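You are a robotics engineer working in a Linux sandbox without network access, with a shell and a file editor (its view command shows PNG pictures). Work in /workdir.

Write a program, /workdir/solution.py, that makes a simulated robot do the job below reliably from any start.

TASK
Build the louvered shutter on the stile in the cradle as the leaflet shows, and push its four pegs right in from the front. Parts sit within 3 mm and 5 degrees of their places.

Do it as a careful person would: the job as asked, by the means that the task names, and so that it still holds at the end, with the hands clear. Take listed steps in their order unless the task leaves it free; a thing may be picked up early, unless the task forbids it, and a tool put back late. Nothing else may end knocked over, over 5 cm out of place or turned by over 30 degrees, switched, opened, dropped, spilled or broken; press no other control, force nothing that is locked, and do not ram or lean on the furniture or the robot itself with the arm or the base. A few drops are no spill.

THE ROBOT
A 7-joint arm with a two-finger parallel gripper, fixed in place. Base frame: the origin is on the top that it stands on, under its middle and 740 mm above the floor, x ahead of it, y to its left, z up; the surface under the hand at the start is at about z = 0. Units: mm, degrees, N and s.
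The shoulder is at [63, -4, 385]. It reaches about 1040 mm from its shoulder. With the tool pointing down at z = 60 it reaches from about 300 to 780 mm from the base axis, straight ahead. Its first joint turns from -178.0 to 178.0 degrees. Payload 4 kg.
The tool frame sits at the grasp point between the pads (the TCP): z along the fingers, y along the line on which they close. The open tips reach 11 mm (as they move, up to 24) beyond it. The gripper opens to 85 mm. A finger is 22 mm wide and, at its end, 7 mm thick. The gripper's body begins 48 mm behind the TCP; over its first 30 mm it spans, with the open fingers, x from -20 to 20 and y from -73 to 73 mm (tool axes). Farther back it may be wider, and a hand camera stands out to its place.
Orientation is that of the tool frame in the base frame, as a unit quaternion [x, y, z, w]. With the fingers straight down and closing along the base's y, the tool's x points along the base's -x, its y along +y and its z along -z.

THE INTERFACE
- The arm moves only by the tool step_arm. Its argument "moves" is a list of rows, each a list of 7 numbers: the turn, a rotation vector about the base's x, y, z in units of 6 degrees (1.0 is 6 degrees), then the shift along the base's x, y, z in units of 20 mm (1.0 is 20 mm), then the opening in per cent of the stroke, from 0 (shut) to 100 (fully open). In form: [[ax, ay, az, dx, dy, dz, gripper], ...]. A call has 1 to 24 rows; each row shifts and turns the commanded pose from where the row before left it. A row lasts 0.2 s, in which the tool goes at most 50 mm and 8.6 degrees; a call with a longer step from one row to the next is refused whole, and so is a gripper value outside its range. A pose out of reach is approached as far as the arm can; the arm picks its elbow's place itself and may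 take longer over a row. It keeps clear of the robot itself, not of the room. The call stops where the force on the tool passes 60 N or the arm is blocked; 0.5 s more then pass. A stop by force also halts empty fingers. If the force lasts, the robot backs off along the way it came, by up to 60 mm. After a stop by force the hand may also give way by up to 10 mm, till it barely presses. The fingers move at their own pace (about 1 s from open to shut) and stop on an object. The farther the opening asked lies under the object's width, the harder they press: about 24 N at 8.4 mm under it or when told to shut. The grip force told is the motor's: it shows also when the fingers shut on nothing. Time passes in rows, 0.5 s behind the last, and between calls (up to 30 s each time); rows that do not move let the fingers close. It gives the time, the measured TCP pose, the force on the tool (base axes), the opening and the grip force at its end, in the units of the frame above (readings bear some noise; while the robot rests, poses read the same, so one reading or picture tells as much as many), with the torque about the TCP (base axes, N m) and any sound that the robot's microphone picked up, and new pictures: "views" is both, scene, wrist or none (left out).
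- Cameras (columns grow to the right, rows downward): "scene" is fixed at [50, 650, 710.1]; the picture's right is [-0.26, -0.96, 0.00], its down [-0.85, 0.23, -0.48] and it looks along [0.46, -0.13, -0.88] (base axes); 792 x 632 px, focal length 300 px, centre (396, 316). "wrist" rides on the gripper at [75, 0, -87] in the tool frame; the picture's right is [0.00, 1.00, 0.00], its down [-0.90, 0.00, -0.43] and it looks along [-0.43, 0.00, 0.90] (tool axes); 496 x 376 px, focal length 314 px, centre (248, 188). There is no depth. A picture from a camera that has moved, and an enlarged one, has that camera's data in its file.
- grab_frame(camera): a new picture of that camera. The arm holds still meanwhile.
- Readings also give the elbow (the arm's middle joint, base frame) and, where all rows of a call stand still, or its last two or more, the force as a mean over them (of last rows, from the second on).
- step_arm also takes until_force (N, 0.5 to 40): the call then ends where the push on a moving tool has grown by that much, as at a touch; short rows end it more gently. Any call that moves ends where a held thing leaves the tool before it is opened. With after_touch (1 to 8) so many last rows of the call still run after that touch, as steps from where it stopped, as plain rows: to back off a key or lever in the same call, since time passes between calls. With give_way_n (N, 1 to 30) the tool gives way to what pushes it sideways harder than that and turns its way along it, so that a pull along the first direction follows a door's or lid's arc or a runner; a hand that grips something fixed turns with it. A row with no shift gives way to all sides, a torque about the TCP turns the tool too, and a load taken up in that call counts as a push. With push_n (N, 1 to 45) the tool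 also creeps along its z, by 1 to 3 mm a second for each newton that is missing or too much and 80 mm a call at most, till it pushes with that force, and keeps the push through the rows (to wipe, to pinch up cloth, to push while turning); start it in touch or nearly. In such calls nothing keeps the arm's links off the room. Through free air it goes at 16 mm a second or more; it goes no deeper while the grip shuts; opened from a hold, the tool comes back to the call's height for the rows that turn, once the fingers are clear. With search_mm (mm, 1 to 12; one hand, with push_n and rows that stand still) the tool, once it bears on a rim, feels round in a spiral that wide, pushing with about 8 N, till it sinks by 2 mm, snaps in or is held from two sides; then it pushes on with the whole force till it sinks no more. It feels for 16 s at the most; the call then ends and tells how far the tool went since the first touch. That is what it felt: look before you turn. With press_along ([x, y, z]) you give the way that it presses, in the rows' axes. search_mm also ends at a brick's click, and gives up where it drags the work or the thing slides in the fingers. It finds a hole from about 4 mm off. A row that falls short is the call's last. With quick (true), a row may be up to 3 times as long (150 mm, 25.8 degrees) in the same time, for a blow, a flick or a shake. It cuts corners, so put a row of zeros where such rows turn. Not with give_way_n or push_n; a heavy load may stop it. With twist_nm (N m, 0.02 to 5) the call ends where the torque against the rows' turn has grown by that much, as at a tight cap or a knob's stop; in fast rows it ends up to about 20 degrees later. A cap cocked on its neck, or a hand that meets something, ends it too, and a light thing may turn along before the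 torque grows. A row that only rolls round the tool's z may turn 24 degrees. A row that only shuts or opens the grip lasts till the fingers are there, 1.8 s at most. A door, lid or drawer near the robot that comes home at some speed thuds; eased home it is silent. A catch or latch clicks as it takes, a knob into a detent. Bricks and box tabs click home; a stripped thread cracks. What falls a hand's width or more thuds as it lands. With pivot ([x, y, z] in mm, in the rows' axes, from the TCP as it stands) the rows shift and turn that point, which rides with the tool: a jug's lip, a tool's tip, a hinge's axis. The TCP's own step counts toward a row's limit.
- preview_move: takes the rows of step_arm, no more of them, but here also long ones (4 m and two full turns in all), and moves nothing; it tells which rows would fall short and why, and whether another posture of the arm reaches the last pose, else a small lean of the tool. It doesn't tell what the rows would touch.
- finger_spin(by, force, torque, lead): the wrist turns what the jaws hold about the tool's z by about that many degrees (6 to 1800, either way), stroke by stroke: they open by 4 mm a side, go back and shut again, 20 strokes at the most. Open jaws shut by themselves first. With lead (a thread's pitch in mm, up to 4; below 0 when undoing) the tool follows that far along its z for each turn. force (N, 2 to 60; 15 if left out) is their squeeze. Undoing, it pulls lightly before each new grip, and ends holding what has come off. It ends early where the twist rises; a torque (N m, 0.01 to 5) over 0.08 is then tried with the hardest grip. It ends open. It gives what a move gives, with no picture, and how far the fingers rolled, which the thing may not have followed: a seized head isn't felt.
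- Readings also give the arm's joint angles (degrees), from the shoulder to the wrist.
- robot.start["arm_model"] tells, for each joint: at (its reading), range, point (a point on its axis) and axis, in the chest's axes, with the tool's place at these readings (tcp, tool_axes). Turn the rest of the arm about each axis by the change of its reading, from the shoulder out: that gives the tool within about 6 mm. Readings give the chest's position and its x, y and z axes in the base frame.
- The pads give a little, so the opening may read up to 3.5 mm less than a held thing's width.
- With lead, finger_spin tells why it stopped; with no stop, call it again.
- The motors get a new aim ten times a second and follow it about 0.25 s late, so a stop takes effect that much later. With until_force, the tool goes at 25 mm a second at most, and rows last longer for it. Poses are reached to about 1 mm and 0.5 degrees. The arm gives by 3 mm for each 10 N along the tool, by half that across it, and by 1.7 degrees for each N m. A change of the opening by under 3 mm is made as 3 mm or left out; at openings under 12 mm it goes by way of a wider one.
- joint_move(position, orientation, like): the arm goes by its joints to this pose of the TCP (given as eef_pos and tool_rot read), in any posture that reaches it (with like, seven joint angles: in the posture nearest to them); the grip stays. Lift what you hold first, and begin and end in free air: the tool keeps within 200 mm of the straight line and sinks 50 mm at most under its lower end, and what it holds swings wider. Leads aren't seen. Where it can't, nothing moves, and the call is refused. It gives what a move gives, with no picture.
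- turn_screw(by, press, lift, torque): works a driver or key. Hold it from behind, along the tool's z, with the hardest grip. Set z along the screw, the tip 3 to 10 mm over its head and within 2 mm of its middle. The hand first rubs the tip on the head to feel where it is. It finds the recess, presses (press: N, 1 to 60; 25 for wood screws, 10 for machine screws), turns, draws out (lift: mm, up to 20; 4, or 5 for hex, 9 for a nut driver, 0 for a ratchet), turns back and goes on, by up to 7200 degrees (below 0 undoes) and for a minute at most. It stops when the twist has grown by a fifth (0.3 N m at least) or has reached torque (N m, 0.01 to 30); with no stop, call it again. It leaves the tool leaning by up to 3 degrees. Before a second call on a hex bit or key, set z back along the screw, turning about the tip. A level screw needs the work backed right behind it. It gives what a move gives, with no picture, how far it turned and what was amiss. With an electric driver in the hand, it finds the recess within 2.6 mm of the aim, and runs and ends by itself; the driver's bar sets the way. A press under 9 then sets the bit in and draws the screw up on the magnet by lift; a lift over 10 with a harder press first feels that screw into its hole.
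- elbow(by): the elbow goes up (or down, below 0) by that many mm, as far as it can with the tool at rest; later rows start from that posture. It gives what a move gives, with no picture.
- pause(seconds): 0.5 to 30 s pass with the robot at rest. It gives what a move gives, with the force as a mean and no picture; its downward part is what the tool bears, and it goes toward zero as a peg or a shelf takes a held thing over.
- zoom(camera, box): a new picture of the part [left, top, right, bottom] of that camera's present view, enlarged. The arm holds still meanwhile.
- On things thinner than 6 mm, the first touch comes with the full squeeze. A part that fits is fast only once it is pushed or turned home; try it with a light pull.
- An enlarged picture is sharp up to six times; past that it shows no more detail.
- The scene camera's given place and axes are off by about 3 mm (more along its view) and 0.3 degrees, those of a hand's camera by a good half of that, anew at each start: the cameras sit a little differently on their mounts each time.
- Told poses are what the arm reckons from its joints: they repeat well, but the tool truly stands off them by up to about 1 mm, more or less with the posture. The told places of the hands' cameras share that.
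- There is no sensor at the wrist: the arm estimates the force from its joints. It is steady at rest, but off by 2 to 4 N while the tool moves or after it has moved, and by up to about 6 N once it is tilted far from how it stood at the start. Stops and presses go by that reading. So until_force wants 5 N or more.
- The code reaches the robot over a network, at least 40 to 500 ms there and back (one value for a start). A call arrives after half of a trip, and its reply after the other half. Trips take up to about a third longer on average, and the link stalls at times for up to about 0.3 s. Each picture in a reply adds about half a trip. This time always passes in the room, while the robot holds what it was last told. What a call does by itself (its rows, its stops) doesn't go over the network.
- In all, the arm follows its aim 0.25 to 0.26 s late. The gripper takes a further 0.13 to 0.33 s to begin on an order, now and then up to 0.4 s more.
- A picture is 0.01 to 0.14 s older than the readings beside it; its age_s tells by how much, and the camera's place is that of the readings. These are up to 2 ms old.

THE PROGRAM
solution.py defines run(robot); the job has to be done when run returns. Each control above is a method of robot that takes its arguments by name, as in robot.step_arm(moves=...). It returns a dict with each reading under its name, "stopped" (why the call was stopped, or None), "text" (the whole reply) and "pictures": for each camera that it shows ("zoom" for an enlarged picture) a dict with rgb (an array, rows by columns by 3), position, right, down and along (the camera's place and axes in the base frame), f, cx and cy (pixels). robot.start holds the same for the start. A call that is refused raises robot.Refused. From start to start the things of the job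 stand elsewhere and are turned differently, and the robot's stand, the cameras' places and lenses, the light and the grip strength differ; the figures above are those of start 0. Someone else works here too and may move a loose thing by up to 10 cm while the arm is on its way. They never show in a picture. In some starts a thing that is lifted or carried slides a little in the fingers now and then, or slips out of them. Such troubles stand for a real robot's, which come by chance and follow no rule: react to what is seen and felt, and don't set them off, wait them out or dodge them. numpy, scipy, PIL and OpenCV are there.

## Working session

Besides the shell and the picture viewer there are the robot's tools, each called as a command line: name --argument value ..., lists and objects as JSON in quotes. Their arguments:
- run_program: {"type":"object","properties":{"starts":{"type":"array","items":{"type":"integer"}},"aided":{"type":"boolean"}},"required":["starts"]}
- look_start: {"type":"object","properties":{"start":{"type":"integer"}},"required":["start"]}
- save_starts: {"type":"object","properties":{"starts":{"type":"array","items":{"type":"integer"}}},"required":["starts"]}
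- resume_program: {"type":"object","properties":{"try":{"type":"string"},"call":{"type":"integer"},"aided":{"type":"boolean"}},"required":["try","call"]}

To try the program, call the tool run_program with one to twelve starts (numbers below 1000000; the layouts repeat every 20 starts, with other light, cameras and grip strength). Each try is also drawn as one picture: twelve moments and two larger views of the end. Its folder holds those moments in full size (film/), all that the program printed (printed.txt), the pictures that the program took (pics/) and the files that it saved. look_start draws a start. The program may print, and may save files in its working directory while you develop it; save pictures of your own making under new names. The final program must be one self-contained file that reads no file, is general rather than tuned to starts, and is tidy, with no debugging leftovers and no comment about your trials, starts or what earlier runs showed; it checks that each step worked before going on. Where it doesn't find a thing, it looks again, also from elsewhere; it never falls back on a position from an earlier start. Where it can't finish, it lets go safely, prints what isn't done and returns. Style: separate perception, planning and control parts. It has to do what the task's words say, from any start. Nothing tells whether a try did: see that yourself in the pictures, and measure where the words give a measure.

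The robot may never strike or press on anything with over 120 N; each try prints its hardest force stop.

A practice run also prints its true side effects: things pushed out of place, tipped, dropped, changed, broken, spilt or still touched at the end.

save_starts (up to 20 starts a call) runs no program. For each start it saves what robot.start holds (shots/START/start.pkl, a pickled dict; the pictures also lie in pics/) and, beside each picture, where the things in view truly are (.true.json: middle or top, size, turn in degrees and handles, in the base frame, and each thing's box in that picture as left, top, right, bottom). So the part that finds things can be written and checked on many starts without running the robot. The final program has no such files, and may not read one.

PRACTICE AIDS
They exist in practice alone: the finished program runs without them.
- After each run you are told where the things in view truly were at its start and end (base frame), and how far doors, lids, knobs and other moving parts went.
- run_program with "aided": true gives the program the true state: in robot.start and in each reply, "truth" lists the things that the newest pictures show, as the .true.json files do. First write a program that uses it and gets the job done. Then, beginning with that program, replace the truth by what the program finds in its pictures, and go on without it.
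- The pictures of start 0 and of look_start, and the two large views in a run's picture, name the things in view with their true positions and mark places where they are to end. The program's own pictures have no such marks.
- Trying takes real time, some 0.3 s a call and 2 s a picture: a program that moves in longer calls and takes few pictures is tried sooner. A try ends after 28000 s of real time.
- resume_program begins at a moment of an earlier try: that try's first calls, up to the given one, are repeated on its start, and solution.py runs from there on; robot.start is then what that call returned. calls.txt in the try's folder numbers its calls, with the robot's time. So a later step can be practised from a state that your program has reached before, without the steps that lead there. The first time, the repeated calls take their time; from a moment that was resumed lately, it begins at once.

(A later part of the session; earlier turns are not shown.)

run_program --starts '[0,1,2,3,4,5,6,9,10]' --aided true

```text
start 0: the program ran to its end; ended at 33 s after 16 calls; force stops 0; side effects: none; picture: runs/014_start0/film.png
truly, at the start (base frame, mm): upper shutter stile middle [213.0, -181.0, 18.0], turned -170.0 degrees; tenoned shutter rail middle [408.0, 538.0, 15.0], turned 112.0 degrees; tenoned shutter rail middle [399.0, 676.0, 15.0], turned 77.0 degrees; louver slat middle [396.0, -91.0, 15.0], turned 93.0 degrees; louver slat middle [429.0, -23.0, 15.0], turned 88.0 degrees; louver slat middle [418.0, 30.0, 15.0], turned 90.0 degrees; louver slat middle [420.0, 95.0, 15.0], turned 90.0 degrees; louver slat middle [396.0, 146.0, 15.0], turned 90.0 degrees; louver slat middle [399.0, 209.0, 15.0], turned 86.0 degrees;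 louver slat middle [410.0, 265.0, 15.0], turned 88.0 degrees; louver slat middle [405.0, 337.0, 15.0], turned 93.0 degrees; louver slat middle [418.0, 390.0, 15.0], turned 92.0 degrees; louver slat middle [418.0, 450.0, 15.0], turned 89.0 degrees; square walnut peg middle [277.0, 477.0, 8.0], turned -82.0 degrees; square walnut peg middle [253.0, 550.0, 8.0], turned 103.0 degrees; square walnut peg middle [236.0, 638.0, 8.0], turned 85.0 degrees
truly, at the end (base frame, mm): upper shutter stile middle [213.0, -181.0, 18.0], turned -170.0 degrees; tenoned shutter rail middle [408.0, 538.0, 15.0], turned 112.0 degrees; tenoned shutter rail middle [399.0, 676.0, 15.0], turned 77.0 degrees; louver slat middle [396.0, -91.0, 15.0], turned 93.0 degrees; louver slat middle [429.0, -23.0, 15.0], turned 88.0 degrees; louver slat middle [418.0, 30.0, 15.0], turned 90.0 degrees; louver slat middle [420.0, 95.0, 15.0], turned 90.0 degrees; louver slat middle [396.0, 146.0, 15.0], turned 90.0 degrees; louver slat middle [399.0, 209.0, 15.0], turned 86.0 degrees; louver slat middle [410.0, 265.0, 15.0], turned 88.0 degrees; louver slat middle [405.0, 337.0, 15.0], turned 93.0 degrees; louver slat middle [418.0, 390.0, 15.0], turned 92.0 degrees; louver slat middle [418.0, 450.0, 15.0], turned 89.0 degrees; square walnut peg middle [277.0, 477.0, 8.0], turned -82.0 degrees; square walnut peg middle [253.0, 550.0, 8.0], turned 103.0 degrees; square walnut peg middle [236.0, 638.0, 8.0], turned 85.0 degrees
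[263.38 210.03  35.98] rv [ 0.   -0.   90.05] [ 0.2  -0.47  0.19] rv [0.07 0.01 0.09]

start 1: the program ran to its end; ended at 33 s after 17 calls; force stops 0; side effects: none; picture: runs/014_start1/film.png
truly, at the start (base frame, mm): upper shutter stile middle [10.0, -273.0, 18.0], turned 128.0 degrees; tenoned shutter rail middle [694.0, 165.0, 15.0], turned 40.0 degrees; tenoned shutter rail middle [751.0, 241.0, 15.0], turned 53.0 degrees; louver slat middle [227.0, -310.0, 15.0], turned 45.0 degrees; louver slat middle [269.0, -239.0, 15.0], turned 46.0 degrees; louver slat middle [317.0, -204.0, 15.0], turned 45.0 degrees; louver slat middle [340.0, -150.0, 15.0], turned 45.0 degrees; louver slat middle [411.0, -132.0, 15.0], turned 43.0 degrees; louver slat middle [448.0, -83.0, 15.0], turned 45.0 degrees; louver slat middle [479.0, -32.0, 15.0], turned 46.0 degrees; louver slat middle [540.0, -2.0, 15.0], turned 42.0 degrees; louver slat middle [572.0, 47.0, 15.0], turned 42.0 degrees; louver slat middle [641.0, 107.0, 15.0], turned 51.0 degrees; square walnut peg middle [548.0, 203.0, 8.0], turned -145.0 degrees; square walnut peg middle [547.0, 300.0, 8.0], turned 25.0 degrees; square walnut peg middle [605.0, 267.0, 8.0], turned 39.0 degrees
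truly, at the end (base frame, mm): upper shutter stile middle [10.0, -273.0, 18.0], turned 128.0 degrees; tenoned shutter rail middle [694.0, 165.0, 15.0], turned 40.0 degrees; tenoned shutter rail middle [751.0, 241.0, 15.0], turned 53.0 degrees; louver slat middle [227.0, -310.0, 15.0], turned 45.0 degrees; louver slat middle [269.0, -239.0, 15.0], turned 46.0 degrees; louver slat middle [317.0, -204.0, 15.0], turned 45.0 degrees; louver slat middle [340.0, -150.0, 15.0], turned 45.0 degrees; louver slat middle [411.0, -132.0, 15.0], turned 43.0 degrees; louver slat middle [448.0, -83.0, 15.0], turned 45.0 degrees; louver slat middle [479.0, -32.0, 15.0], turned 46.0 degrees; louver slat middle [540.0, -2.0, 15.0], turned 42.0 degrees; louver slat middle [572.0, 47.0, 15.0], turned 42.0 degrees; louver slat middle [641.0, 107.0, 15.0], turned 51.0 degrees; square walnut peg middle [548.0, 203.0, 8.0], turned -145.0 degrees; square walnut peg middle [547.0, 300.0, 8.0], turned 25.0 degrees; square walnut peg middle [605.0, 267.0, 8.0], turned 39.0 degrees
[334.51  32.06  36.1 ] rv [-0.    0.01 45.06] [ 0.91 -0.88 -0.29] rv [ 0.13  0.06 -0.22]

start 2: the program ran to its end; ended at 31 s after 16 calls; force stops 0; side effects: none; picture: runs/014_start2/film.png
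truly, at the start (base frame, mm): upper shutter stile middle [245.0, -168.0, 18.0], turned -174.0 degrees; tenoned shutter rail middle [474.0, 578.0, 15.0], turned 86.0 degrees; tenoned shutter rail middle [436.0, 670.0, 15.0], turned 91.0 degrees; louver slat middle [400.0, -74.0, 12.0], turned 100.0 degrees; louver slat middle [470.0, -7.0, 15.0], turned 89.0 degrees; louver slat middle [489.0, 86.0, 15.0], turned 91.0 degrees; louver slat middle [470.0, 144.0, 15.0], turned 89.0 degrees; louver slat middle [478.0, 201.0, 15.0], turned 90.0 degrees; louver slat middle [478.0, 262.0, 15.0], turned 96.0 degrees; louver slat middle [483.0, 328.0, 15.0], turned 89.0 degrees; louver slat middle [475.0, 384.0, 15.0], turned 87.0 degrees; louver slat middle [484.0, 446.0, 15.0], turned 88.0 degrees; louver slat middle [475.0, 514.0, 15.0], turned 88.0 degrees; square walnut peg middle [270.0, 517.0, 8.0], turned 134.0 degrees; square walnut peg middle [357.0, 519.0, 8.0], turned 71.0 degrees; square walnut peg middle [234.0, 576.0, 8.0], turned 66.0 degrees
truly, at the end (base frame, mm): upper shutter stile middle [245.0, -168.0, 18.0], turned -174.0 degrees; tenoned shutter rail middle [474.0, 578.0, 15.0], turned 86.0 degrees; tenoned shutter rail middle [436.0, 670.0, 15.0], turned 91.0 degrees; louver slat middle [400.0, -74.0, 12.0], turned 100.0 degrees; louver slat middle [470.0, -7.0, 15.0], turned 89.0 degrees; louver slat middle [489.0, 86.0, 15.0], turned 91.0 degrees; louver slat middle [470.0, 144.0, 15.0], turned 89.0 degrees; louver slat middle [478.0, 201.0, 15.0], turned 90.0 degrees; louver slat middle [478.0, 262.0, 15.0], turned 96.0 degrees; louver slat middle [483.0, 328.0, 15.0], turned 89.0 degrees; louver slat middle [475.0, 384.0, 15.0], turned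 87.0 degrees; louver slat middle [484.0, 446.0, 15.0], turned 88.0 degrees; louver slat middle [475.0, 514.0, 15.0], turned 88.0 degrees; square walnut peg middle [270.0, 517.0, 8.0], turned 134.0 degrees; square walnut peg middle [357.0, 519.0, 8.0], turned 71.0 degrees; square walnut peg middle [234.0, 576.0, 8.0], turned 66.0 degrees
[315.18 259.86  35.87] rv [-0.    0.   90.03] [ 1.36 -0.51  0.59] rv [0.14 0.02 0.08]

start 3: the program ran to its end; ended at 35 s after 16 calls; force stops 0; side effects: none; picture: runs/014_start3/film.png
truly, at the start (base frame, mm): upper shutter stile middle [178.0, -327.0, 18.0], turned 125.0 degrees; tenoned shutter rail middle [766.0, 123.0, 15.0], turned 53.0 degrees; tenoned shutter rail middle [856.0, 204.0, 15.0], turned 37.0 degrees; louver slat middle [323.0, -341.0, 15.0], turned 40.0 degrees; louver slat middle [331.0, -231.0, 12.0], turned 39.0 degrees; louver slat middle [435.0, -255.0, 15.0], turned 44.0 degrees; louver slat middle [466.0, -182.0, 15.0], turned 46.0 degrees; louver slat middle [508.0, -154.0, 15.0], turned 44.0 degrees; louver slat middle [536.0, -110.0, 15.0], turned 45.0 degrees; louver slat middle [593.0, -77.0, 15.0], turned 37.0 degrees; louver slat middle [637.0, -24.0, 15.0], turned 49.0 degrees; louver slat middle [690.0, 7.0, 15.0], turned 48.0 degrees; louver slat middle [706.0, 68.0, 15.0], turned 43.0 degrees; square walnut peg middle [635.0, 197.0, 8.0], turned 51.0 degrees; square walnut peg middle [580.0, 289.0, 8.0], turned 87.0 degrees; square walnut peg middle [649.0, 326.0, 8.0], turned 45.0 degrees
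truly, at the end (base frame, mm): upper shutter stile middle [178.0, -327.0, 18.0], turned 125.0 degrees; tenoned shutter rail middle [766.0, 123.0, 15.0], turned 53.0 degrees; tenoned shutter rail middle [856.0, 204.0, 15.0], turned 37.0 degrees; louver slat middle [323.0, -341.0, 15.0], turned 40.0 degrees; louver slat middle [331.0, -231.0, 12.0], turned 39.0 degrees; louver slat middle [435.0, -255.0, 15.0], turned 44.0 degrees; louver slat middle [466.0, -182.0, 15.0], turned 46.0 degrees; louver slat middle [508.0, -154.0, 15.0], turned 44.0 degrees; louver slat middle [536.0, -110.0, 15.0], turned 45.0 degrees; louver slat middle [593.0, -77.0, 15.0], turned 37.0 degrees; louver slat middle [637.0, -24.0, 15.0], turned 49.0 degrees; louver slat middle [690.0, 7.0, 15.0], turned 48.0 degrees; louver slat middle [706.0, 68.0, 15.0], turned 43.0 degrees; square walnut peg middle [635.0, 197.0, 8.0], turned 51.0 degrees; square walnut peg middle [580.0, 289.0, 8.0], turned 87.0 degrees; square walnut peg middle [649.0, 326.0, 8.0], turned 45.0 degrees
[442.47  -4.34  36.27] rv [-0.    0.   44.97] [1.35 0.53 3.59] rv [-0.06 -0.15  0.03]

start 4: the program ran to its end; ended at 26 s after 16 calls; force stops 0; side effects: none; picture: runs/014_start4/film.png
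truly, at the start (base frame, mm): upper shutter stile middle [286.0, -146.0, 18.0], turned 170.0 degrees; tenoned shutter rail middle [458.0, 602.0, 15.0], turned 102.0 degrees; tenoned shutter rail middle [477.0, 691.0, 15.0], turned 87.0 degrees; louver slat middle [396.0, -47.0, 12.0], turned 87.0 degrees; louver slat middle [479.0, 20.0, 15.0], turned 100.0 degrees; louver slat middle [468.0, 80.0, 15.0], turned 90.0 degrees; louver slat middle [490.0, 144.0, 15.0], turned 94.0 degrees; louver slat middle [476.0, 203.0, 15.0], turned 90.0 degrees; louver slat middle [488.0, 252.0, 15.0], turned 89.0 degrees; louver slat middle [476.0, 324.0, 15.0], turned 85.0 degrees; louver slat middle [468.0, 380.0, 15.0], turned 90.0 degrees; louver slat middle [467.0, 435.0, 15.0], turned 90.0 degrees; louver slat middle [472.0, 498.0, 15.0], turned 91.0 degrees; square walnut peg middle [226.0, 433.0, 8.0], turned -69.0 degrees; square walnut peg middle [235.0, 631.0, 8.0], turned 113.0 degrees; square walnut peg middle [253.0, 769.0, 8.0], turned -47.0 degrees
truly, at the end (base frame, mm): upper shutter stile middle [286.0, -146.0, 18.0], turned 170.0 degrees; tenoned shutter rail middle [458.0, 602.0, 15.0], turned 102.0 degrees; tenoned shutter rail middle [477.0, 691.0, 15.0], turned 87.0 degrees; louver slat middle [396.0, -47.0, 12.0], turned 87.0 degrees; louver slat middle [479.0, 20.0, 15.0], turned 100.0 degrees; louver slat middle [468.0, 80.0, 15.0], turned 90.0 degrees; louver slat middle [490.0, 144.0, 15.0], turned 94.0 degrees; louver slat middle [476.0, 203.0, 15.0], turned 90.0 degrees; louver slat middle [488.0, 252.0, 15.0], turned 89.0 degrees; louver slat middle [476.0, 324.0, 15.0], turned 85.0 degrees; louver slat middle [468.0, 380.0, 15.0], turned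 90.0 degrees; louver slat middle [467.0, 435.0, 15.0], turned 90.0 degrees; louver slat middle [472.0, 498.0, 15.0], turned 91.0 degrees; square walnut peg middle [226.0, 433.0, 8.0], turned -69.0 degrees; square walnut peg middle [235.0, 631.0, 8.0], turned 113.0 degrees; square walnut peg middle [253.0, 769.0, 8.0], turned -47.0 degrees
[314.57 260.28  35.91] rv [ 0.   -0.   90.04] [-0.61  0.13 -0.17] rv [-0.12 -0.08 -0.05]

start 5: the program ran to its end; ended at 35 s after 17 calls; force stops 0; side effects: none; picture: runs/014_start5/film.png
truly, at the start (base frame, mm): upper shutter stile middle [-1.0, -242.0, 18.0], turned 142.0 degrees; tenoned shutter rail middle [660.0, 146.0, 15.0], turned 41.0 degrees; tenoned shutter rail middle [745.0, 235.0, 15.0], turned 13.0 degrees; louver slat middle [216.0, -333.0, 13.0], turned 59.0 degrees; louver slat middle [237.0, -254.0, 15.0], turned 45.0 degrees; louver slat middle [306.0, -228.0, 15.0], turned 39.0 degrees; louver slat middle [347.0, -144.0, 15.0], turned 47.0 degrees; louver slat middle [399.0, -118.0, 15.0], turned 42.0 degrees; louver slat middle [429.0, -68.0, 15.0], turned 45.0 degrees; louver slat middle [474.0, -30.0, 15.0], turned 44.0 degrees; louver slat middle [538.0, -14.0, 15.0], turned 44.0 degrees; louver slat middle [578.0, 49.0, 15.0], turned 51.0 degrees; louver slat middle [614.0, 93.0, 15.0], turned 44.0 degrees; square walnut peg middle [401.0, 242.0, 8.0], turned 69.0 degrees; square walnut peg middle [425.0, 282.0, 8.0], turned 38.0 degrees; square walnut peg middle [521.0, 220.0, 8.0], turned 67.0 degrees
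truly, at the end (base frame, mm): upper shutter stile middle [-1.0, -242.0, 18.0], turned 142.0 degrees; tenoned shutter rail middle [660.0, 146.0, 15.0], turned 41.0 degrees; tenoned shutter rail middle [745.0, 235.0, 15.0], turned 13.0 degrees; louver slat middle [216.0, -333.0, 13.0], turned 59.0 degrees; louver slat middle [237.0, -254.0, 15.0], turned 45.0 degrees; louver slat middle [306.0, -228.0, 15.0], turned 39.0 degrees; louver slat middle [347.0, -144.0, 15.0], turned 47.0 degrees; louver slat middle [399.0, -118.0, 15.0], turned 42.0 degrees; louver slat middle [429.0, -68.0, 15.0], turned 45.0 degrees; louver slat middle [474.0, -30.0, 15.0], turned 44.0 degrees; louver slat middle [538.0, -14.0, 15.0], turned 44.0 degrees; louver slat middle [578.0, 49.0, 15.0], turned 51.0 degrees; louver slat middle [614.0, 93.0, 15.0], turned 44.0 degrees; square walnut peg middle [401.0, 242.0, 8.0], turned 69.0 degrees; square walnut peg middle [425.0, 282.0, 8.0], turned 38.0 degrees; square walnut peg middle [521.0, 220.0, 8.0], turned 67.0 degrees
[335.08  30.83  35.89] rv [ 0.   -0.01 45.04] [-0.02  1.03  1.77] rv [ 0.23 -0.02  0.01]

start 6: the program ran to its end; ended at 27 s after 16 calls; force stops 0; side effects: none; picture: runs/014_start6/film.png
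truly, at the start (base frame, mm): upper shutter stile middle [42.0, -305.0, 18.0], turned 135.0 degrees; tenoned shutter rail middle [760.0, 96.0, 15.0], turned 49.0 degrees; tenoned shutter rail middle [825.0, 172.0, 15.0], turned 53.0 degrees; louver slat middle [247.0, -385.0, 3.0], turned 43.0 degrees; louver slat middle [236.0, -288.0, 10.0], turned 44.0 degrees; louver slat middle [376.0, -293.0, 15.0], turned 45.0 degrees; louver slat middle [414.0, -243.0, 15.0], turned 41.0 degrees; louver slat middle [468.0, -175.0, 15.0], turned 42.0 degrees; louver slat middle [518.0, -142.0, 15.0], turned 47.0 degrees; louver slat middle [558.0, -99.0, 15.0], turned 46.0 degrees; louver slat middle [594.0, -51.0, 15.0], turned 50.0 degrees; louver slat middle [639.0, -12.0, 15.0], turned 43.0 degrees; louver slat middle [707.0, 40.0, 15.0], turned 57.0 degrees; square walnut peg middle [544.0, 196.0, 8.0], turned -115.0 degrees; square walnut peg middle [579.0, 251.0, 8.0], turned -87.0 degrees; square walnut peg middle [614.0, 197.0, 8.0], turned -120.0 degrees
truly, at the end (base frame, mm): upper shutter stile middle [42.0, -305.0, 18.0], turned 135.0 degrees; tenoned shutter rail middle [760.0, 96.0, 15.0], turned 49.0 degrees; tenoned shutter rail middle [825.0, 172.0, 15.0], turned 53.0 degrees; louver slat middle [247.0, -385.0, 3.0], turned 43.0 degrees; louver slat middle [236.0, -288.0, 10.0], turned 44.0 degrees; louver slat middle [376.0, -293.0, 15.0], turned 45.0 degrees; louver slat middle [414.0, -243.0, 15.0], turned 41.0 degrees; louver slat middle [468.0, -175.0, 15.0], turned 42.0 degrees; louver slat middle [518.0, -142.0, 15.0], turned 47.0 degrees; louver slat middle [558.0, -99.0, 15.0], turned 46.0 degrees; louver slat middle [594.0, -51.0, 15.0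], turned 50.0 degrees; louver slat middle [639.0, -12.0, 15.0], turned 43.0 degrees; louver slat middle [707.0, 40.0, 15.0], turned 57.0 degrees; square walnut peg middle [614.0, 197.0, 8.0], turned -120.0 degrees; square walnut peg middle [650.0, 323.0, 8.0], turned 110.0 degrees; lower shutter stile middle [406.0, -39.0, 36.0], turned 45.0 degrees
[406.94 -39.47  35.88] rv [-0.    0.   45.02] [-1.75 -1.4  -2.67] rv [-0.09  0.37 -0.25]

start 9: the program ran to its end; ended at 30 s after 17 calls; force stops 0; side effects: none; picture: runs/014_start9/film.png
truly, at the start (base frame, mm): upper shutter stile middle [289.0, -178.0, 18.0], turned -178.0 degrees; tenoned shutter rail middle [436.0, 596.0, 15.0], turned 96.0 degrees; tenoned shutter rail middle [474.0, 707.0, 15.0], turned 101.0 degrees; louver slat middle [437.0, -105.0, 3.0], turned 85.0 degrees; louver slat middle [405.0, 9.0, 13.0], turned 96.0 degrees; louver slat middle [450.0, 84.0, 15.0], turned 85.0 degrees; louver slat middle [453.0, 145.0, 15.0], turned 94.0 degrees; louver slat middle [453.0, 203.0, 15.0], turned 90.0 degrees; louver slat middle [459.0, 265.0, 15.0], turned 85.0 degrees; louver slat middle [468.0, 320.0, 15.0], turned 89.0 degrees; louver slat middle [472.0, 379.0, 15.0], turned 94.0 degrees; louver slat middle [480.0, 433.0, 15.0], turned 91.0 degrees; louver slat middle [455.0, 494.0, 15.0], turned 89.0 degrees; square walnut peg middle [214.0, 399.0, 8.0], turned 122.0 degrees; square walnut peg middle [264.0, 546.0, 8.0], turned 95.0 degrees; square walnut peg middle [312.0, 707.0, 8.0], turned 60.0 degrees
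truly, at the end (base frame, mm): upper shutter stile middle [289.0, -178.0, 18.0], turned -178.0 degrees; tenoned shutter rail middle [436.0, 596.0, 15.0], turned 96.0 degrees; tenoned shutter rail middle [474.0, 707.0, 15.0], turned 101.0 degrees; louver slat middle [437.0, -105.0, 3.0], turned 85.0 degrees; louver slat middle [405.0, 9.0, 13.0], turned 96.0 degrees; louver slat middle [450.0, 84.0, 15.0], turned 85.0 degrees; louver slat middle [453.0, 145.0, 15.0], turned 94.0 degrees; louver slat middle [453.0, 203.0, 15.0], turned 90.0 degrees; louver slat middle [459.0, 265.0, 15.0], turned 85.0 degrees; louver slat middle [468.0, 320.0, 15.0], turned 89.0 degrees; louver slat middle [472.0, 379.0, 15.0], turned 94.0 degrees; louver slat middle [480.0, 433.0, 15.0], turned 91.0 degrees; louver slat middle [455.0, 494.0, 15.0], turned 89.0 degrees; square walnut peg middle [214.0, 399.0, 8.0], turned 122.0 degrees; square walnut peg middle [264.0, 546.0, 8.0], turned 95.0 degrees; square walnut peg middle [312.0, 707.0, 8.0], turned 60.0 degrees
[313.83 259.61  35.81] rv [ 0.01 -0.01 89.9 ] [ 1.79 -0.2  -3.24] rv [0.15 0.2  0.01]

start 10: the program ran to its end; ended at 30 s after 16 calls; force stops 0; side effects: none; picture: runs/014_start10/film.png
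truly, at the start (base frame, mm): upper shutter stile middle [178.0, -199.0, 18.0], turned -169.0 degrees; tenoned shutter rail middle [417.0, 575.0, 15.0], turned 97.0 degrees; tenoned shutter rail middle [385.0, 710.0, 15.0], turned 86.0 degrees; louver slat middle [351.0, -72.0, 12.0], turned 113.0 degrees; louver slat middle [402.0, 29.0, 15.0], turned 87.0 degrees; louver slat middle [418.0, 80.0, 15.0], turned 90.0 degrees; louver slat middle [421.0, 134.0, 15.0], turned 95.0 degrees; louver slat middle [438.0, 210.0, 15.0], turned 91.0 degrees; louver slat middle [434.0, 265.0, 15.0], turned 93.0 degrees; louver slat middle [430.0, 324.0, 15.0], turned 93.0 degrees; louver slat middle [418.0, 380.0, 15.0], turned 90.0 degrees; louver slat middle [412.0, 441.0, 15.0], turned 91.0 degrees; louver slat middle [423.0, 493.0, 15.0], turned 89.0 degrees; square walnut peg middle [166.0, 493.0, 8.0], turned -68.0 degrees; square walnut peg middle [226.0, 586.0, 8.0], turned 59.0 degrees; square walnut peg middle [165.0, 632.0, 8.0], turned 97.0 degrees
truly, at the end (base frame, mm): upper shutter stile middle [178.0, -199.0, 18.0], turned -169.0 degrees; tenoned shutter rail middle [417.0, 575.0, 15.0], turned 97.0 degrees; tenoned shutter rail middle [385.0, 710.0, 15.0], turned 86.0 degrees; louver slat middle [351.0, -72.0, 12.0], turned 113.0 degrees; louver slat middle [402.0, 29.0, 15.0], turned 87.0 degrees; louver slat middle [418.0, 80.0, 15.0], turned 90.0 degrees; louver slat middle [421.0, 134.0, 15.0], turned 95.0 degrees; louver slat middle [438.0, 210.0, 15.0], turned 91.0 degrees; louver slat middle [434.0, 265.0, 15.0], turned 93.0 degrees; louver slat middle [430.0, 324.0, 15.0], turned 93.0 degrees; louver slat middle [418.0, 380.0, 15.0], turned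 90.0 degrees; louver slat middle [412.0, 441.0, 15.0], turned 91.0 degrees; louver slat middle [423.0, 493.0, 15.0], turned 89.0 degrees; square walnut peg middle [166.0, 493.0, 8.0], turned -68.0 degrees; lower shutter stile middle [265.0, 260.0, 36.0], turned 90.0 degrees; leaflet middle [-18.0, 471.0, 133.0], turned 79.0 degrees
[264.93 260.96  35.97] rv [-0.   -0.   90.01] [-0.17  0.64  0.47] rv [0.   0.15 0.21]
```

run_program --starts '[11,12,13,14,15,16,17,18,19]' --aided true

```text
start 11: the program ran to its end; ended at 31 s after 16 calls; force stops 0; side effects: none; picture: runs/015_start11/film.png
truly, at the start (base frame, mm): upper shutter stile middle [277.0, -193.0, 18.0], turned 170.0 degrees; tenoned shutter rail middle [448.0, 581.0, 15.0], turned 83.0 degrees; tenoned shutter rail middle [460.0, 727.0, 15.0], turned 100.0 degrees; louver slat middle [455.0, -58.0, 15.0], turned 85.0 degrees; louver slat middle [455.0, 0.0, 15.0], turned 89.0 degrees; louver slat middle [451.0, 71.0, 15.0], turned 91.0 degrees; louver slat middle [454.0, 123.0, 15.0], turned 89.0 degrees; louver slat middle [475.0, 204.0, 15.0], turned 89.0 degrees; louver slat middle [468.0, 264.0, 15.0], turned 87.0 degrees; louver slat middle [468.0, 320.0, 15.0], turned 89.0 degrees; louver slat middle [476.0, 382.0, 15.0], turned 96.0 degrees; louver slat middle [468.0, 440.0, 15.0], turned 92.0 degrees; louver slat middle [477.0, 492.0, 15.0], turned 89.0 degrees; square walnut peg middle [309.0, 611.0, 8.0], turned 99.0 degrees; square walnut peg middle [300.0, 669.0, 8.0], turned 9.0 degrees; square walnut peg middle [238.0, 751.0, 8.0], turned 66.0 degrees
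truly, at the end (base frame, mm): upper shutter stile middle [277.0, -193.0, 18.0], turned 170.0 degrees; tenoned shutter rail middle [448.0, 581.0, 15.0], turned 83.0 degrees; tenoned shutter rail middle [460.0, 727.0, 15.0], turned 100.0 degrees; louver slat middle [455.0, -58.0, 15.0], turned 85.0 degrees; louver slat middle [455.0, 0.0, 15.0], turned 89.0 degrees; louver slat middle [451.0, 71.0, 15.0], turned 91.0 degrees; louver slat middle [454.0, 123.0, 15.0], turned 89.0 degrees; louver slat middle [475.0, 204.0, 15.0], turned 89.0 degrees; louver slat middle [468.0, 264.0, 15.0], turned 87.0 degrees; louver slat middle [468.0, 320.0, 15.0], turned 89.0 degrees; louver slat middle [476.0, 382.0, 15.0], turned 96.0 degrees; louver slat middle [468.0, 440.0, 15.0], turned 92.0 degrees; louver slat middle [477.0, 492.0, 15.0], turned 89.0 degrees; square walnut peg middle [238.0, 751.0, 8.0], turned 66.0 degrees; lower shutter stile middle [315.0, 260.0, 36.0], turned 90.0 degrees; leaflet middle [111.0, 448.0, 133.0], turned 101.0 degrees
[315.32 259.02  35.78] rv [-0.    0.   90.03] [ 0.68  1.42 -0.96] rv [-0.03 -0.05 -0.07]

start 12: the program ran to its end; ended at 30 s after 16 calls; force stops 0; side effects: none; picture: runs/015_start12/film.png
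truly, at the start (base frame, mm): upper shutter stile middle [314.0, -104.0, 18.0], turned -158.0 degrees; tenoned shutter rail middle [462.0, 698.0, 15.0], turned 83.0 degrees; tenoned shutter rail middle [446.0, 785.0, 15.0], turned 80.0 degrees; louver slat middle [351.0, 29.0, 9.0], turned 95.0 degrees; louver slat middle [463.0, 111.0, 15.0], turned 92.0 degrees; louver slat middle [462.0, 179.0, 15.0], turned 90.0 degrees; louver slat middle [453.0, 238.0, 15.0], turned 87.0 degrees; louver slat middle [447.0, 294.0, 15.0], turned 92.0 degrees; louver slat middle [452.0, 362.0, 15.0], turned 94.0 degrees; louver slat middle [464.0, 417.0, 15.0], turned 90.0 degrees; louver slat middle [446.0, 480.0, 15.0], turned 88.0 degrees; louver slat middle [482.0, 540.0, 15.0], turned 87.0 degrees; louver slat middle [463.0, 602.0, 15.0], turned 92.0 degrees; square walnut peg middle [226.0, 530.0, 8.0], turned -27.0 degrees; square walnut peg middle [341.0, 588.0, 8.0], turned 97.0 degrees; square walnut peg middle [251.0, 652.0, 8.0], turned 101.0 degrees
truly, at the end (base frame, mm): upper shutter stile middle [314.0, -104.0, 18.0], turned -158.0 degrees; tenoned shutter rail middle [462.0, 698.0, 15.0], turned 83.0 degrees; tenoned shutter rail middle [446.0, 785.0, 15.0], turned 80.0 degrees; louver slat middle [351.0, 29.0, 9.0], turned 95.0 degrees; louver slat middle [463.0, 111.0, 15.0], turned 92.0 degrees; louver slat middle [462.0, 179.0, 15.0], turned 90.0 degrees; louver slat middle [453.0, 238.0, 15.0], turned 87.0 degrees; louver slat middle [447.0, 294.0, 15.0], turned 92.0 degrees; louver slat middle [452.0, 362.0, 15.0], turned 94.0 degrees; louver slat middle [464.0, 417.0, 15.0], turned 90.0 degrees; louver slat middle [446.0, 480.0, 15.0], turned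 88.0 degrees; louver slat middle [482.0, 540.0, 15.0], turned 87.0 degrees; louver slat middle [463.0, 602.0, 15.0], turned 92.0 degrees; square walnut peg middle [226.0, 530.0, 8.0], turned -27.0 degrees; square walnut peg middle [341.0, 588.0, 8.0], turned 97.0 degrees; square walnut peg middle [251.0, 652.0, 8.0], turned 101.0 degrees
[314.9  361.48  35.88] rv [ 0.  -0.  90.1] [0.32 1.59 1.39] rv [ 0.02 -0.09 -0.12]

start 13: the program ran to its end; ended at 29 s after 16 calls; force stops 0; side effects: none; picture: runs/015_start13/film.png
truly, at the start (base frame, mm): upper shutter stile middle [264.0, -196.0, 18.0], turned 179.0 degrees; tenoned shutter rail middle [472.0, 594.0, 15.0], turned 87.0 degrees; tenoned shutter rail middle [477.0, 716.0, 15.0], turned 97.0 degrees; louver slat middle [460.0, -56.0, 15.0], turned 106.0 degrees; louver slat middle [480.0, 15.0, 15.0], turned 92.0 degrees; louver slat middle [487.0, 82.0, 15.0], turned 95.0 degrees; louver slat middle [468.0, 140.0, 15.0], turned 92.0 degrees; louver slat middle [460.0, 204.0, 15.0], turned 86.0 degrees; louver slat middle [455.0, 262.0, 15.0], turned 94.0 degrees; louver slat middle [456.0, 319.0, 15.0], turned 93.0 degrees; louver slat middle [469.0, 381.0, 15.0], turned 95.0 degrees; louver slat middle [478.0, 441.0, 15.0], turned 95.0 degrees; louver slat middle [484.0, 506.0, 15.0], turned 81.0 degrees; square walnut peg middle [257.0, 488.0, 8.0], turned 46.0 degrees; square walnut peg middle [248.0, 543.0, 8.0], turned -118.0 degrees; square walnut peg middle [247.0, 685.0, 8.0], turned 89.0 degrees
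truly, at the end (base frame, mm): upper shutter stile middle [264.0, -196.0, 18.0], turned 179.0 degrees; tenoned shutter rail middle [472.0, 594.0, 15.0], turned 87.0 degrees; tenoned shutter rail middle [477.0, 716.0, 15.0], turned 97.0 degrees; louver slat middle [460.0, -56.0, 15.0], turned 106.0 degrees; louver slat middle [480.0, 15.0, 15.0], turned 92.0 degrees; louver slat middle [487.0, 82.0, 15.0], turned 95.0 degrees; louver slat middle [468.0, 140.0, 15.0], turned 92.0 degrees; louver slat middle [460.0, 204.0, 15.0], turned 86.0 degrees; louver slat middle [455.0, 262.0, 15.0], turned 94.0 degrees; louver slat middle [456.0, 319.0, 15.0], turned 93.0 degrees; louver slat middle [469.0, 381.0, 15.0], turned 95.0 degrees; louver slat middle [478.0, 441.0, 15.0], turned 95.0 degrees; louver slat middle [484.0, 506.0, 15.0], turned 81.0 degrees; square walnut peg middle [257.0, 488.0, 8.0], turned 46.0 degrees; square walnut peg middle [248.0, 543.0, 8.0], turned -118.0 degrees; lower shutter stile middle [315.0, 260.0, 36.0], turned 90.0 degrees
[315.   260.17  36.01] rv [ 0.   -0.   90.12] [-0.39  0.21  1.48] rv [-0.13  0.    0.11]

start 14: the program ran to its end; ended at 35 s after 17 calls; force stops 0; side effects: none; picture: runs/015_start14/film.png
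truly, at the start (base frame, mm): upper shutter stile middle [152.0, -293.0, 18.0], turned 136.0 degrees; tenoned shutter rail middle [711.0, 183.0, 15.0], turned 27.0 degrees; tenoned shutter rail middle [808.0, 258.0, 15.0], turned 40.0 degrees; louver slat middle [226.0, -245.0, 11.0], turned 52.0 degrees; louver slat middle [347.0, -269.0, 15.0], turned 49.0 degrees; louver slat middle [400.0, -220.0, 15.0], turned 38.0 degrees; louver slat middle [428.0, -147.0, 15.0], turned 47.0 degrees; louver slat middle [472.0, -115.0, 15.0], turned 43.0 degrees; louver slat middle [530.0, -81.0, 15.0], turned 45.0 degrees; louver slat middle [557.0, -34.0, 15.0], turned 43.0 degrees; louver slat middle [602.0, 8.0, 15.0], turned 39.0 degrees; louver slat middle [645.0, 46.0, 15.0], turned 45.0 degrees; louver slat middle [669.0, 97.0, 15.0], turned 42.0 degrees; square walnut peg middle [559.0, 226.0, 8.0], turned 0.0 degrees; square walnut peg middle [529.0, 278.0, 8.0], turned -53.0 degrees; square walnut peg middle [662.0, 337.0, 8.0], turned 67.0 degrees
truly, at the end (base frame, mm): upper shutter stile middle [152.0, -293.0, 18.0], turned 136.0 degrees; tenoned shutter rail middle [711.0, 183.0, 15.0], turned 27.0 degrees; tenoned shutter rail middle [808.0, 258.0, 15.0], turned 40.0 degrees; louver slat middle [226.0, -245.0, 11.0], turned 52.0 degrees; louver slat middle [347.0, -269.0, 15.0], turned 49.0 degrees; louver slat middle [400.0, -220.0, 15.0], turned 38.0 degrees; louver slat middle [428.0, -147.0, 15.0], turned 47.0 degrees; louver slat middle [472.0, -115.0, 15.0], turned 43.0 degrees; louver slat middle [530.0, -81.0, 15.0], turned 45.0 degrees; louver slat middle [557.0, -34.0, 15.0], turned 43.0 degrees; louver slat middle [602.0, 8.0, 15.0],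 turned 39.0 degrees; louver slat middle [645.0, 46.0, 15.0], turned 45.0 degrees; louver slat middle [669.0, 97.0, 15.0], turned 42.0 degrees; square walnut peg middle [559.0, 226.0, 8.0], turned 0.0 degrees; square walnut peg middle [529.0, 278.0, 8.0], turned -53.0 degrees; lower shutter stile middle [406.0, 32.0, 36.0], turned 45.0 degrees
[405.77  31.53  36.01] rv [-0.    0.   44.96] [-2.11  1.43  2.37] rv [-0.    0.06 -0.27]

start 15: the program ran to its end; ended at 27 s after 16 calls; force stops 0; side effects: none; picture: runs/015_start15/film.png
truly, at the start (base frame, mm): upper shutter stile middle [180.0, -203.0, 18.0], turned -168.0 degrees; tenoned shutter rail middle [367.0, 604.0, 15.0], turned 91.0 degrees; tenoned shutter rail middle [360.0, 711.0, 15.0], turned 106.0 degrees; louver slat middle [364.0, -52.0, 15.0], turned 88.0 degrees; louver slat middle [385.0, 16.0, 15.0], turned 85.0 degrees; louver slat middle [344.0, 73.0, 15.0], turned 88.0 degrees; louver slat middle [386.0, 145.0, 15.0], turned 87.0 degrees; louver slat middle [372.0, 207.0, 15.0], turned 89.0 degrees; louver slat middle [385.0, 266.0, 15.0], turned 86.0 degrees; louver slat middle [368.0, 320.0, 15.0], turned 89.0 degrees; louver slat middle [357.0, 377.0, 15.0], turned 96.0 degrees; louver slat middle [368.0, 440.0, 15.0], turned 92.0 degrees; louver slat middle [383.0, 514.0, 15.0], turned 83.0 degrees; square walnut peg middle [211.0, 500.0, 8.0], turned 110.0 degrees; square walnut peg middle [212.0, 569.0, 8.0], turned 78.0 degrees; square walnut peg middle [217.0, 618.0, 8.0], turned 78.0 degrees
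truly, at the end (base frame, mm): upper shutter stile middle [180.0, -203.0, 18.0], turned -168.0 degrees; tenoned shutter rail middle [367.0, 604.0, 15.0], turned 91.0 degrees; tenoned shutter rail middle [360.0, 711.0, 15.0], turned 106.0 degrees; louver slat middle [364.0, -52.0, 15.0], turned 88.0 degrees; louver slat middle [385.0, 16.0, 15.0], turned 85.0 degrees; louver slat middle [344.0, 73.0, 15.0], turned 88.0 degrees; louver slat middle [386.0, 145.0, 15.0], turned 87.0 degrees; louver slat middle [372.0, 207.0, 15.0], turned 89.0 degrees; louver slat middle [385.0, 266.0, 15.0], turned 86.0 degrees; louver slat middle [368.0, 320.0, 15.0], turned 89.0 degrees; louver slat middle [357.0, 377.0, 15.0], turned 96.0 degrees; louver slat middle [368.0, 440.0, 15.0], turned 92.0 degrees; louver slat middle [383.0, 514.0, 15.0], turned 83.0 degrees; square walnut peg middle [211.0, 500.0, 8.0], turned 110.0 degrees; square walnut peg middle [212.0, 569.0, 8.0], turned 78.0 degrees; square walnut peg middle [217.0, 618.0, 8.0], turned 78.0 degrees
[215.63 261.13  36.04] rv [ 0.   -0.   90.08] [-0.99 -0.23  2.4 ] rv [ 0.07 -0.15 -0.12]

start 16: the program ran to its end; ended at 28 s after 16 calls; force stops 0; side effects: none; picture: runs/015_start16/film.png
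truly, at the start (base frame, mm): upper shutter stile middle [306.0, -140.0, 18.0], turned 174.0 degrees; tenoned shutter rail middle [448.0, 572.0, 15.0], turned 90.0 degrees; tenoned shutter rail middle [456.0, 704.0, 15.0], turned 62.0 degrees; louver slat middle [460.0, -47.0, 15.0], turned 97.0 degrees; louver slat middle [459.0, 28.0, 15.0], turned 88.0 degrees; louver slat middle [456.0, 81.0, 15.0], turned 92.0 degrees; louver slat middle [468.0, 146.0, 15.0], turned 92.0 degrees; louver slat middle [450.0, 208.0, 15.0], turned 91.0 degrees; louver slat middle [448.0, 265.0, 15.0], turned 85.0 degrees; louver slat middle [465.0, 328.0, 15.0], turned 89.0 degrees; louver slat middle [456.0, 383.0, 15.0], turned 91.0 degrees; louver slat middle [473.0, 435.0, 15.0], turned 92.0 degrees; louver slat middle [477.0, 505.0, 15.0], turned 94.0 degrees; square walnut peg middle [296.0, 498.0, 8.0], turned 6.0 degrees; square walnut peg middle [355.0, 497.0, 8.0], turned 68.0 degrees; square walnut peg middle [314.0, 645.0, 8.0], turned 125.0 degrees
truly, at the end (base frame, mm): upper shutter stile middle [306.0, -140.0, 18.0], turned 174.0 degrees; tenoned shutter rail middle [448.0, 572.0, 15.0], turned 90.0 degrees; tenoned shutter rail middle [456.0, 704.0, 15.0], turned 62.0 degrees; louver slat middle [460.0, -47.0, 15.0], turned 97.0 degrees; louver slat middle [459.0, 28.0, 15.0], turned 88.0 degrees; louver slat middle [456.0, 81.0, 15.0], turned 92.0 degrees; louver slat middle [468.0, 146.0, 15.0], turned 92.0 degrees; louver slat middle [450.0, 208.0, 15.0], turned 91.0 degrees; louver slat middle [448.0, 265.0, 15.0], turned 85.0 degrees; louver slat middle [465.0, 328.0, 15.0], turned 89.0 degrees; louver slat middle [456.0, 383.0, 15.0], turned 91.0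 degrees; louver slat middle [473.0, 435.0, 15.0], turned 92.0 degrees; louver slat middle [477.0, 505.0, 15.0], turned 94.0 degrees; square walnut peg middle [296.0, 498.0, 8.0], turned 6.0 degrees; square walnut peg middle [355.0, 497.0, 8.0], turned 68.0 degrees; square walnut peg middle [314.0, 645.0, 8.0], turned 125.0 degrees
[313.98 258.79  35.88] rv [-0.   -0.   90.02] [ 0.27  0.57 -1.97] rv [ 0.   -0.01 -0.11]

start 17: the program ran to its end; ended at 31 s after 16 calls; force stops 0; side effects: none; picture: runs/015_start17/film.png
truly, at the start (base frame, mm): upper shutter stile middle [15.0, -238.0, 18.0], turned 130.0 degrees; tenoned shutter rail middle [675.0, 101.0, 15.0], turned 31.0 degrees; tenoned shutter rail middle [770.0, 199.0, 15.0], turned 50.0 degrees; louver slat middle [249.0, -371.0, 15.0], turned 43.0 degrees; louver slat middle [283.0, -327.0, 15.0], turned 42.0 degrees; louver slat middle [301.0, -258.0, 15.0], turned 47.0 degrees; louver slat middle [374.0, -241.0, 15.0], turned 44.0 degrees; louver slat middle [383.0, -176.0, 15.0], turned 44.0 degrees; louver slat middle [449.0, -147.0, 15.0], turned 41.0 degrees; louver slat middle [486.0, -105.0, 15.0], turned 43.0 degrees; louver slat middle [530.0, -53.0, 15.0], turned 43.0 degrees; louver slat middle [581.0, -21.0, 15.0], turned 46.0 degrees; louver slat middle [627.0, 23.0, 15.0], turned 48.0 degrees; square walnut peg middle [480.0, 201.0, 8.0], turned -150.0 degrees; square walnut peg middle [569.0, 189.0, 8.0], turned 61.0 degrees; square walnut peg middle [534.0, 119.0, 8.0], turned 105.0 degrees
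truly, at the end (base frame, mm): upper shutter stile middle [15.0, -238.0, 18.0], turned 130.0 degrees; tenoned shutter rail middle [675.0, 101.0, 15.0], turned 31.0 degrees; tenoned shutter rail middle [770.0, 199.0, 15.0], turned 50.0 degrees; louver slat middle [249.0, -371.0, 15.0], turned 43.0 degrees; louver slat middle [283.0, -327.0, 15.0], turned 42.0 degrees; louver slat middle [301.0, -258.0, 15.0], turned 47.0 degrees; louver slat middle [374.0, -241.0, 15.0], turned 44.0 degrees; louver slat middle [383.0, -176.0, 15.0], turned 44.0 degrees; louver slat middle [449.0, -147.0, 15.0], turned 41.0 degrees; louver slat middle [486.0, -105.0, 15.0], turned 43.0 degrees; louver slat middle [530.0, -53.0, 15.0], turned 43.0 degrees; louver slat middle [581.0, -21.0, 15.0], turned 46.0 degrees; louver slat middle [627.0, 23.0, 15.0], turned 48.0 degrees; square walnut peg middle [480.0, 201.0, 8.0], turned -150.0 degrees; square walnut peg middle [569.0, 189.0, 8.0], turned 61.0 degrees; square walnut peg middle [534.0, 119.0, 8.0], turned 105.0 degrees
[335.62 -39.33  36.11] rv [-0.    0.   44.92] [-0.62 -0.78  0.19] rv [-0.08  0.05  0.03]

start 18: the program ran to its end; ended at 33 s after 17 calls; force stops 0; side effects: none; picture: runs/015_start18/film.png
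truly, at the start (base frame, mm): upper shutter stile middle [168.0, -366.0, 18.0], turned 140.0 degrees; tenoned shutter rail middle [749.0, 68.0, 15.0], turned 52.0 degrees; tenoned shutter rail middle [830.0, 203.0, 15.0], turned 70.0 degrees; louver slat middle [309.0, -382.0, 15.0], turned 44.0 degrees; louver slat middle [324.0, -316.0, 15.0], turned 48.0 degrees; louver slat middle [374.0, -272.0, 15.0], turned 51.0 degrees; louver slat middle [412.0, -218.0, 15.0], turned 49.0 degrees; louver slat middle [465.0, -194.0, 15.0], turned 43.0 degrees; louver slat middle [516.0, -154.0, 15.0], turned 41.0 degrees; louver slat middle [572.0, -108.0, 15.0], turned 49.0 degrees; louver slat middle [600.0, -62.0, 15.0], turned 45.0 degrees; louver slat middle [647.0, -36.0, 15.0], turned 45.0 degrees; louver slat middle [705.0, 9.0, 15.0], turned 46.0 degrees; square walnut peg middle [571.0, 178.0, 8.0], turned 82.0 degrees; square walnut peg middle [482.0, 223.0, 8.0], turned -98.0 degrees; square walnut peg middle [601.0, 241.0, 8.0], turned 75.0 degrees
truly, at the end (base frame, mm): upper shutter stile middle [168.0, -366.0, 18.0], turned 140.0 degrees; tenoned shutter rail middle [749.0, 68.0, 15.0], turned 52.0 degrees; tenoned shutter rail middle [830.0, 203.0, 15.0], turned 70.0 degrees; louver slat middle [309.0, -382.0, 15.0], turned 44.0 degrees; louver slat middle [324.0, -316.0, 15.0], turned 48.0 degrees; louver slat middle [374.0, -272.0, 15.0], turned 51.0 degrees; louver slat middle [412.0, -218.0, 15.0], turned 49.0 degrees; louver slat middle [465.0, -194.0, 15.0], turned 43.0 degrees; louver slat middle [516.0, -154.0, 15.0], turned 41.0 degrees; louver slat middle [572.0, -108.0, 15.0], turned 49.0 degrees; louver slat middle [600.0, -62.0,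 15.0], turned 45.0 degrees; louver slat middle [647.0, -36.0, 15.0], turned 45.0 degrees; louver slat middle [705.0, 9.0, 15.0], turned 46.0 degrees; square walnut peg middle [571.0, 178.0, 8.0], turned 82.0 degrees; square walnut peg middle [482.0, 223.0, 8.0], turned -98.0 degrees; square walnut peg middle [601.0, 241.0, 8.0], turned 75.0 degrees
[405.93 -37.96  35.96] rv [ 0.   -0.   44.98] [-1.16  0.46  1.45] rv [-0.03  0.06 -0.18]

start 19: the program ran to its end; ended at 29 s after 16 calls; force stops 0; side effects: none; picture: runs/015_start19/film.png
truly, at the start (base frame, mm): upper shutter stile middle [48.0, -283.0, 18.0], turned 139.0 degrees; tenoned shutter rail middle [728.0, 118.0, 15.0], turned 44.0 degrees; tenoned shutter rail middle [786.0, 206.0, 15.0], turned 71.0 degrees; louver slat middle [254.0, -338.0, 15.0], turned 52.0 degrees; louver slat middle [316.0, -297.0, 15.0], turned 41.0 degrees; louver slat middle [342.0, -243.0, 15.0], turned 46.0 degrees; louver slat middle [380.0, -187.0, 15.0], turned 38.0 degrees; louver slat middle [444.0, -170.0, 15.0], turned 44.0 degrees; louver slat middle [467.0, -108.0, 15.0], turned 48.0 degrees; louver slat middle [511.0, -75.0, 15.0], turned 44.0 degrees; louver slat middle [561.0, -32.0, 15.0], turned 43.0 degrees; louver slat middle [596.0, 22.0, 15.0], turned 40.0 degrees; louver slat middle [683.0, 68.0, 15.0], turned 54.0 degrees; square walnut peg middle [567.0, 206.0, 8.0], turned 28.0 degrees; square walnut peg middle [451.0, 218.0, 8.0], turned 28.0 degrees; square walnut peg middle [614.0, 277.0, 8.0], turned 66.0 degrees
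truly, at the end (base frame, mm): upper shutter stile middle [48.0, -283.0, 18.0], turned 139.0 degrees; tenoned shutter rail middle [728.0, 118.0, 15.0], turned 44.0 degrees; tenoned shutter rail middle [786.0, 206.0, 15.0], turned 71.0 degrees; louver slat middle [254.0, -338.0, 15.0], turned 52.0 degrees; louver slat middle [316.0, -297.0, 15.0], turned 41.0 degrees; louver slat middle [342.0, -243.0, 15.0], turned 46.0 degrees; louver slat middle [380.0, -187.0, 15.0], turned 38.0 degrees; louver slat middle [444.0, -170.0, 15.0], turned 44.0 degrees; louver slat middle [467.0, -108.0, 15.0], turned 48.0 degrees; louver slat middle [511.0, -75.0, 15.0], turned 44.0 degrees; louver slat middle [561.0, -32.0, 15.0], turned 43.0 degrees; louver slat middle [596.0, 22.0, 15.0], turned 40.0 degrees; louver slat middle [683.0, 68.0, 15.0], turned 54.0 degrees; square walnut peg middle [567.0, 206.0, 8.0], turned 28.0 degrees; square walnut peg middle [451.0, 218.0, 8.0], turned 28.0 degrees; square walnut peg middle [614.0, 277.0, 8.0], turned 66.0 degrees
[371.8   -3.15  36.01] rv [-0.    0.   45.01] [-0.53  1.2   1.34] rv [ 0.   -0.    0.04]
```

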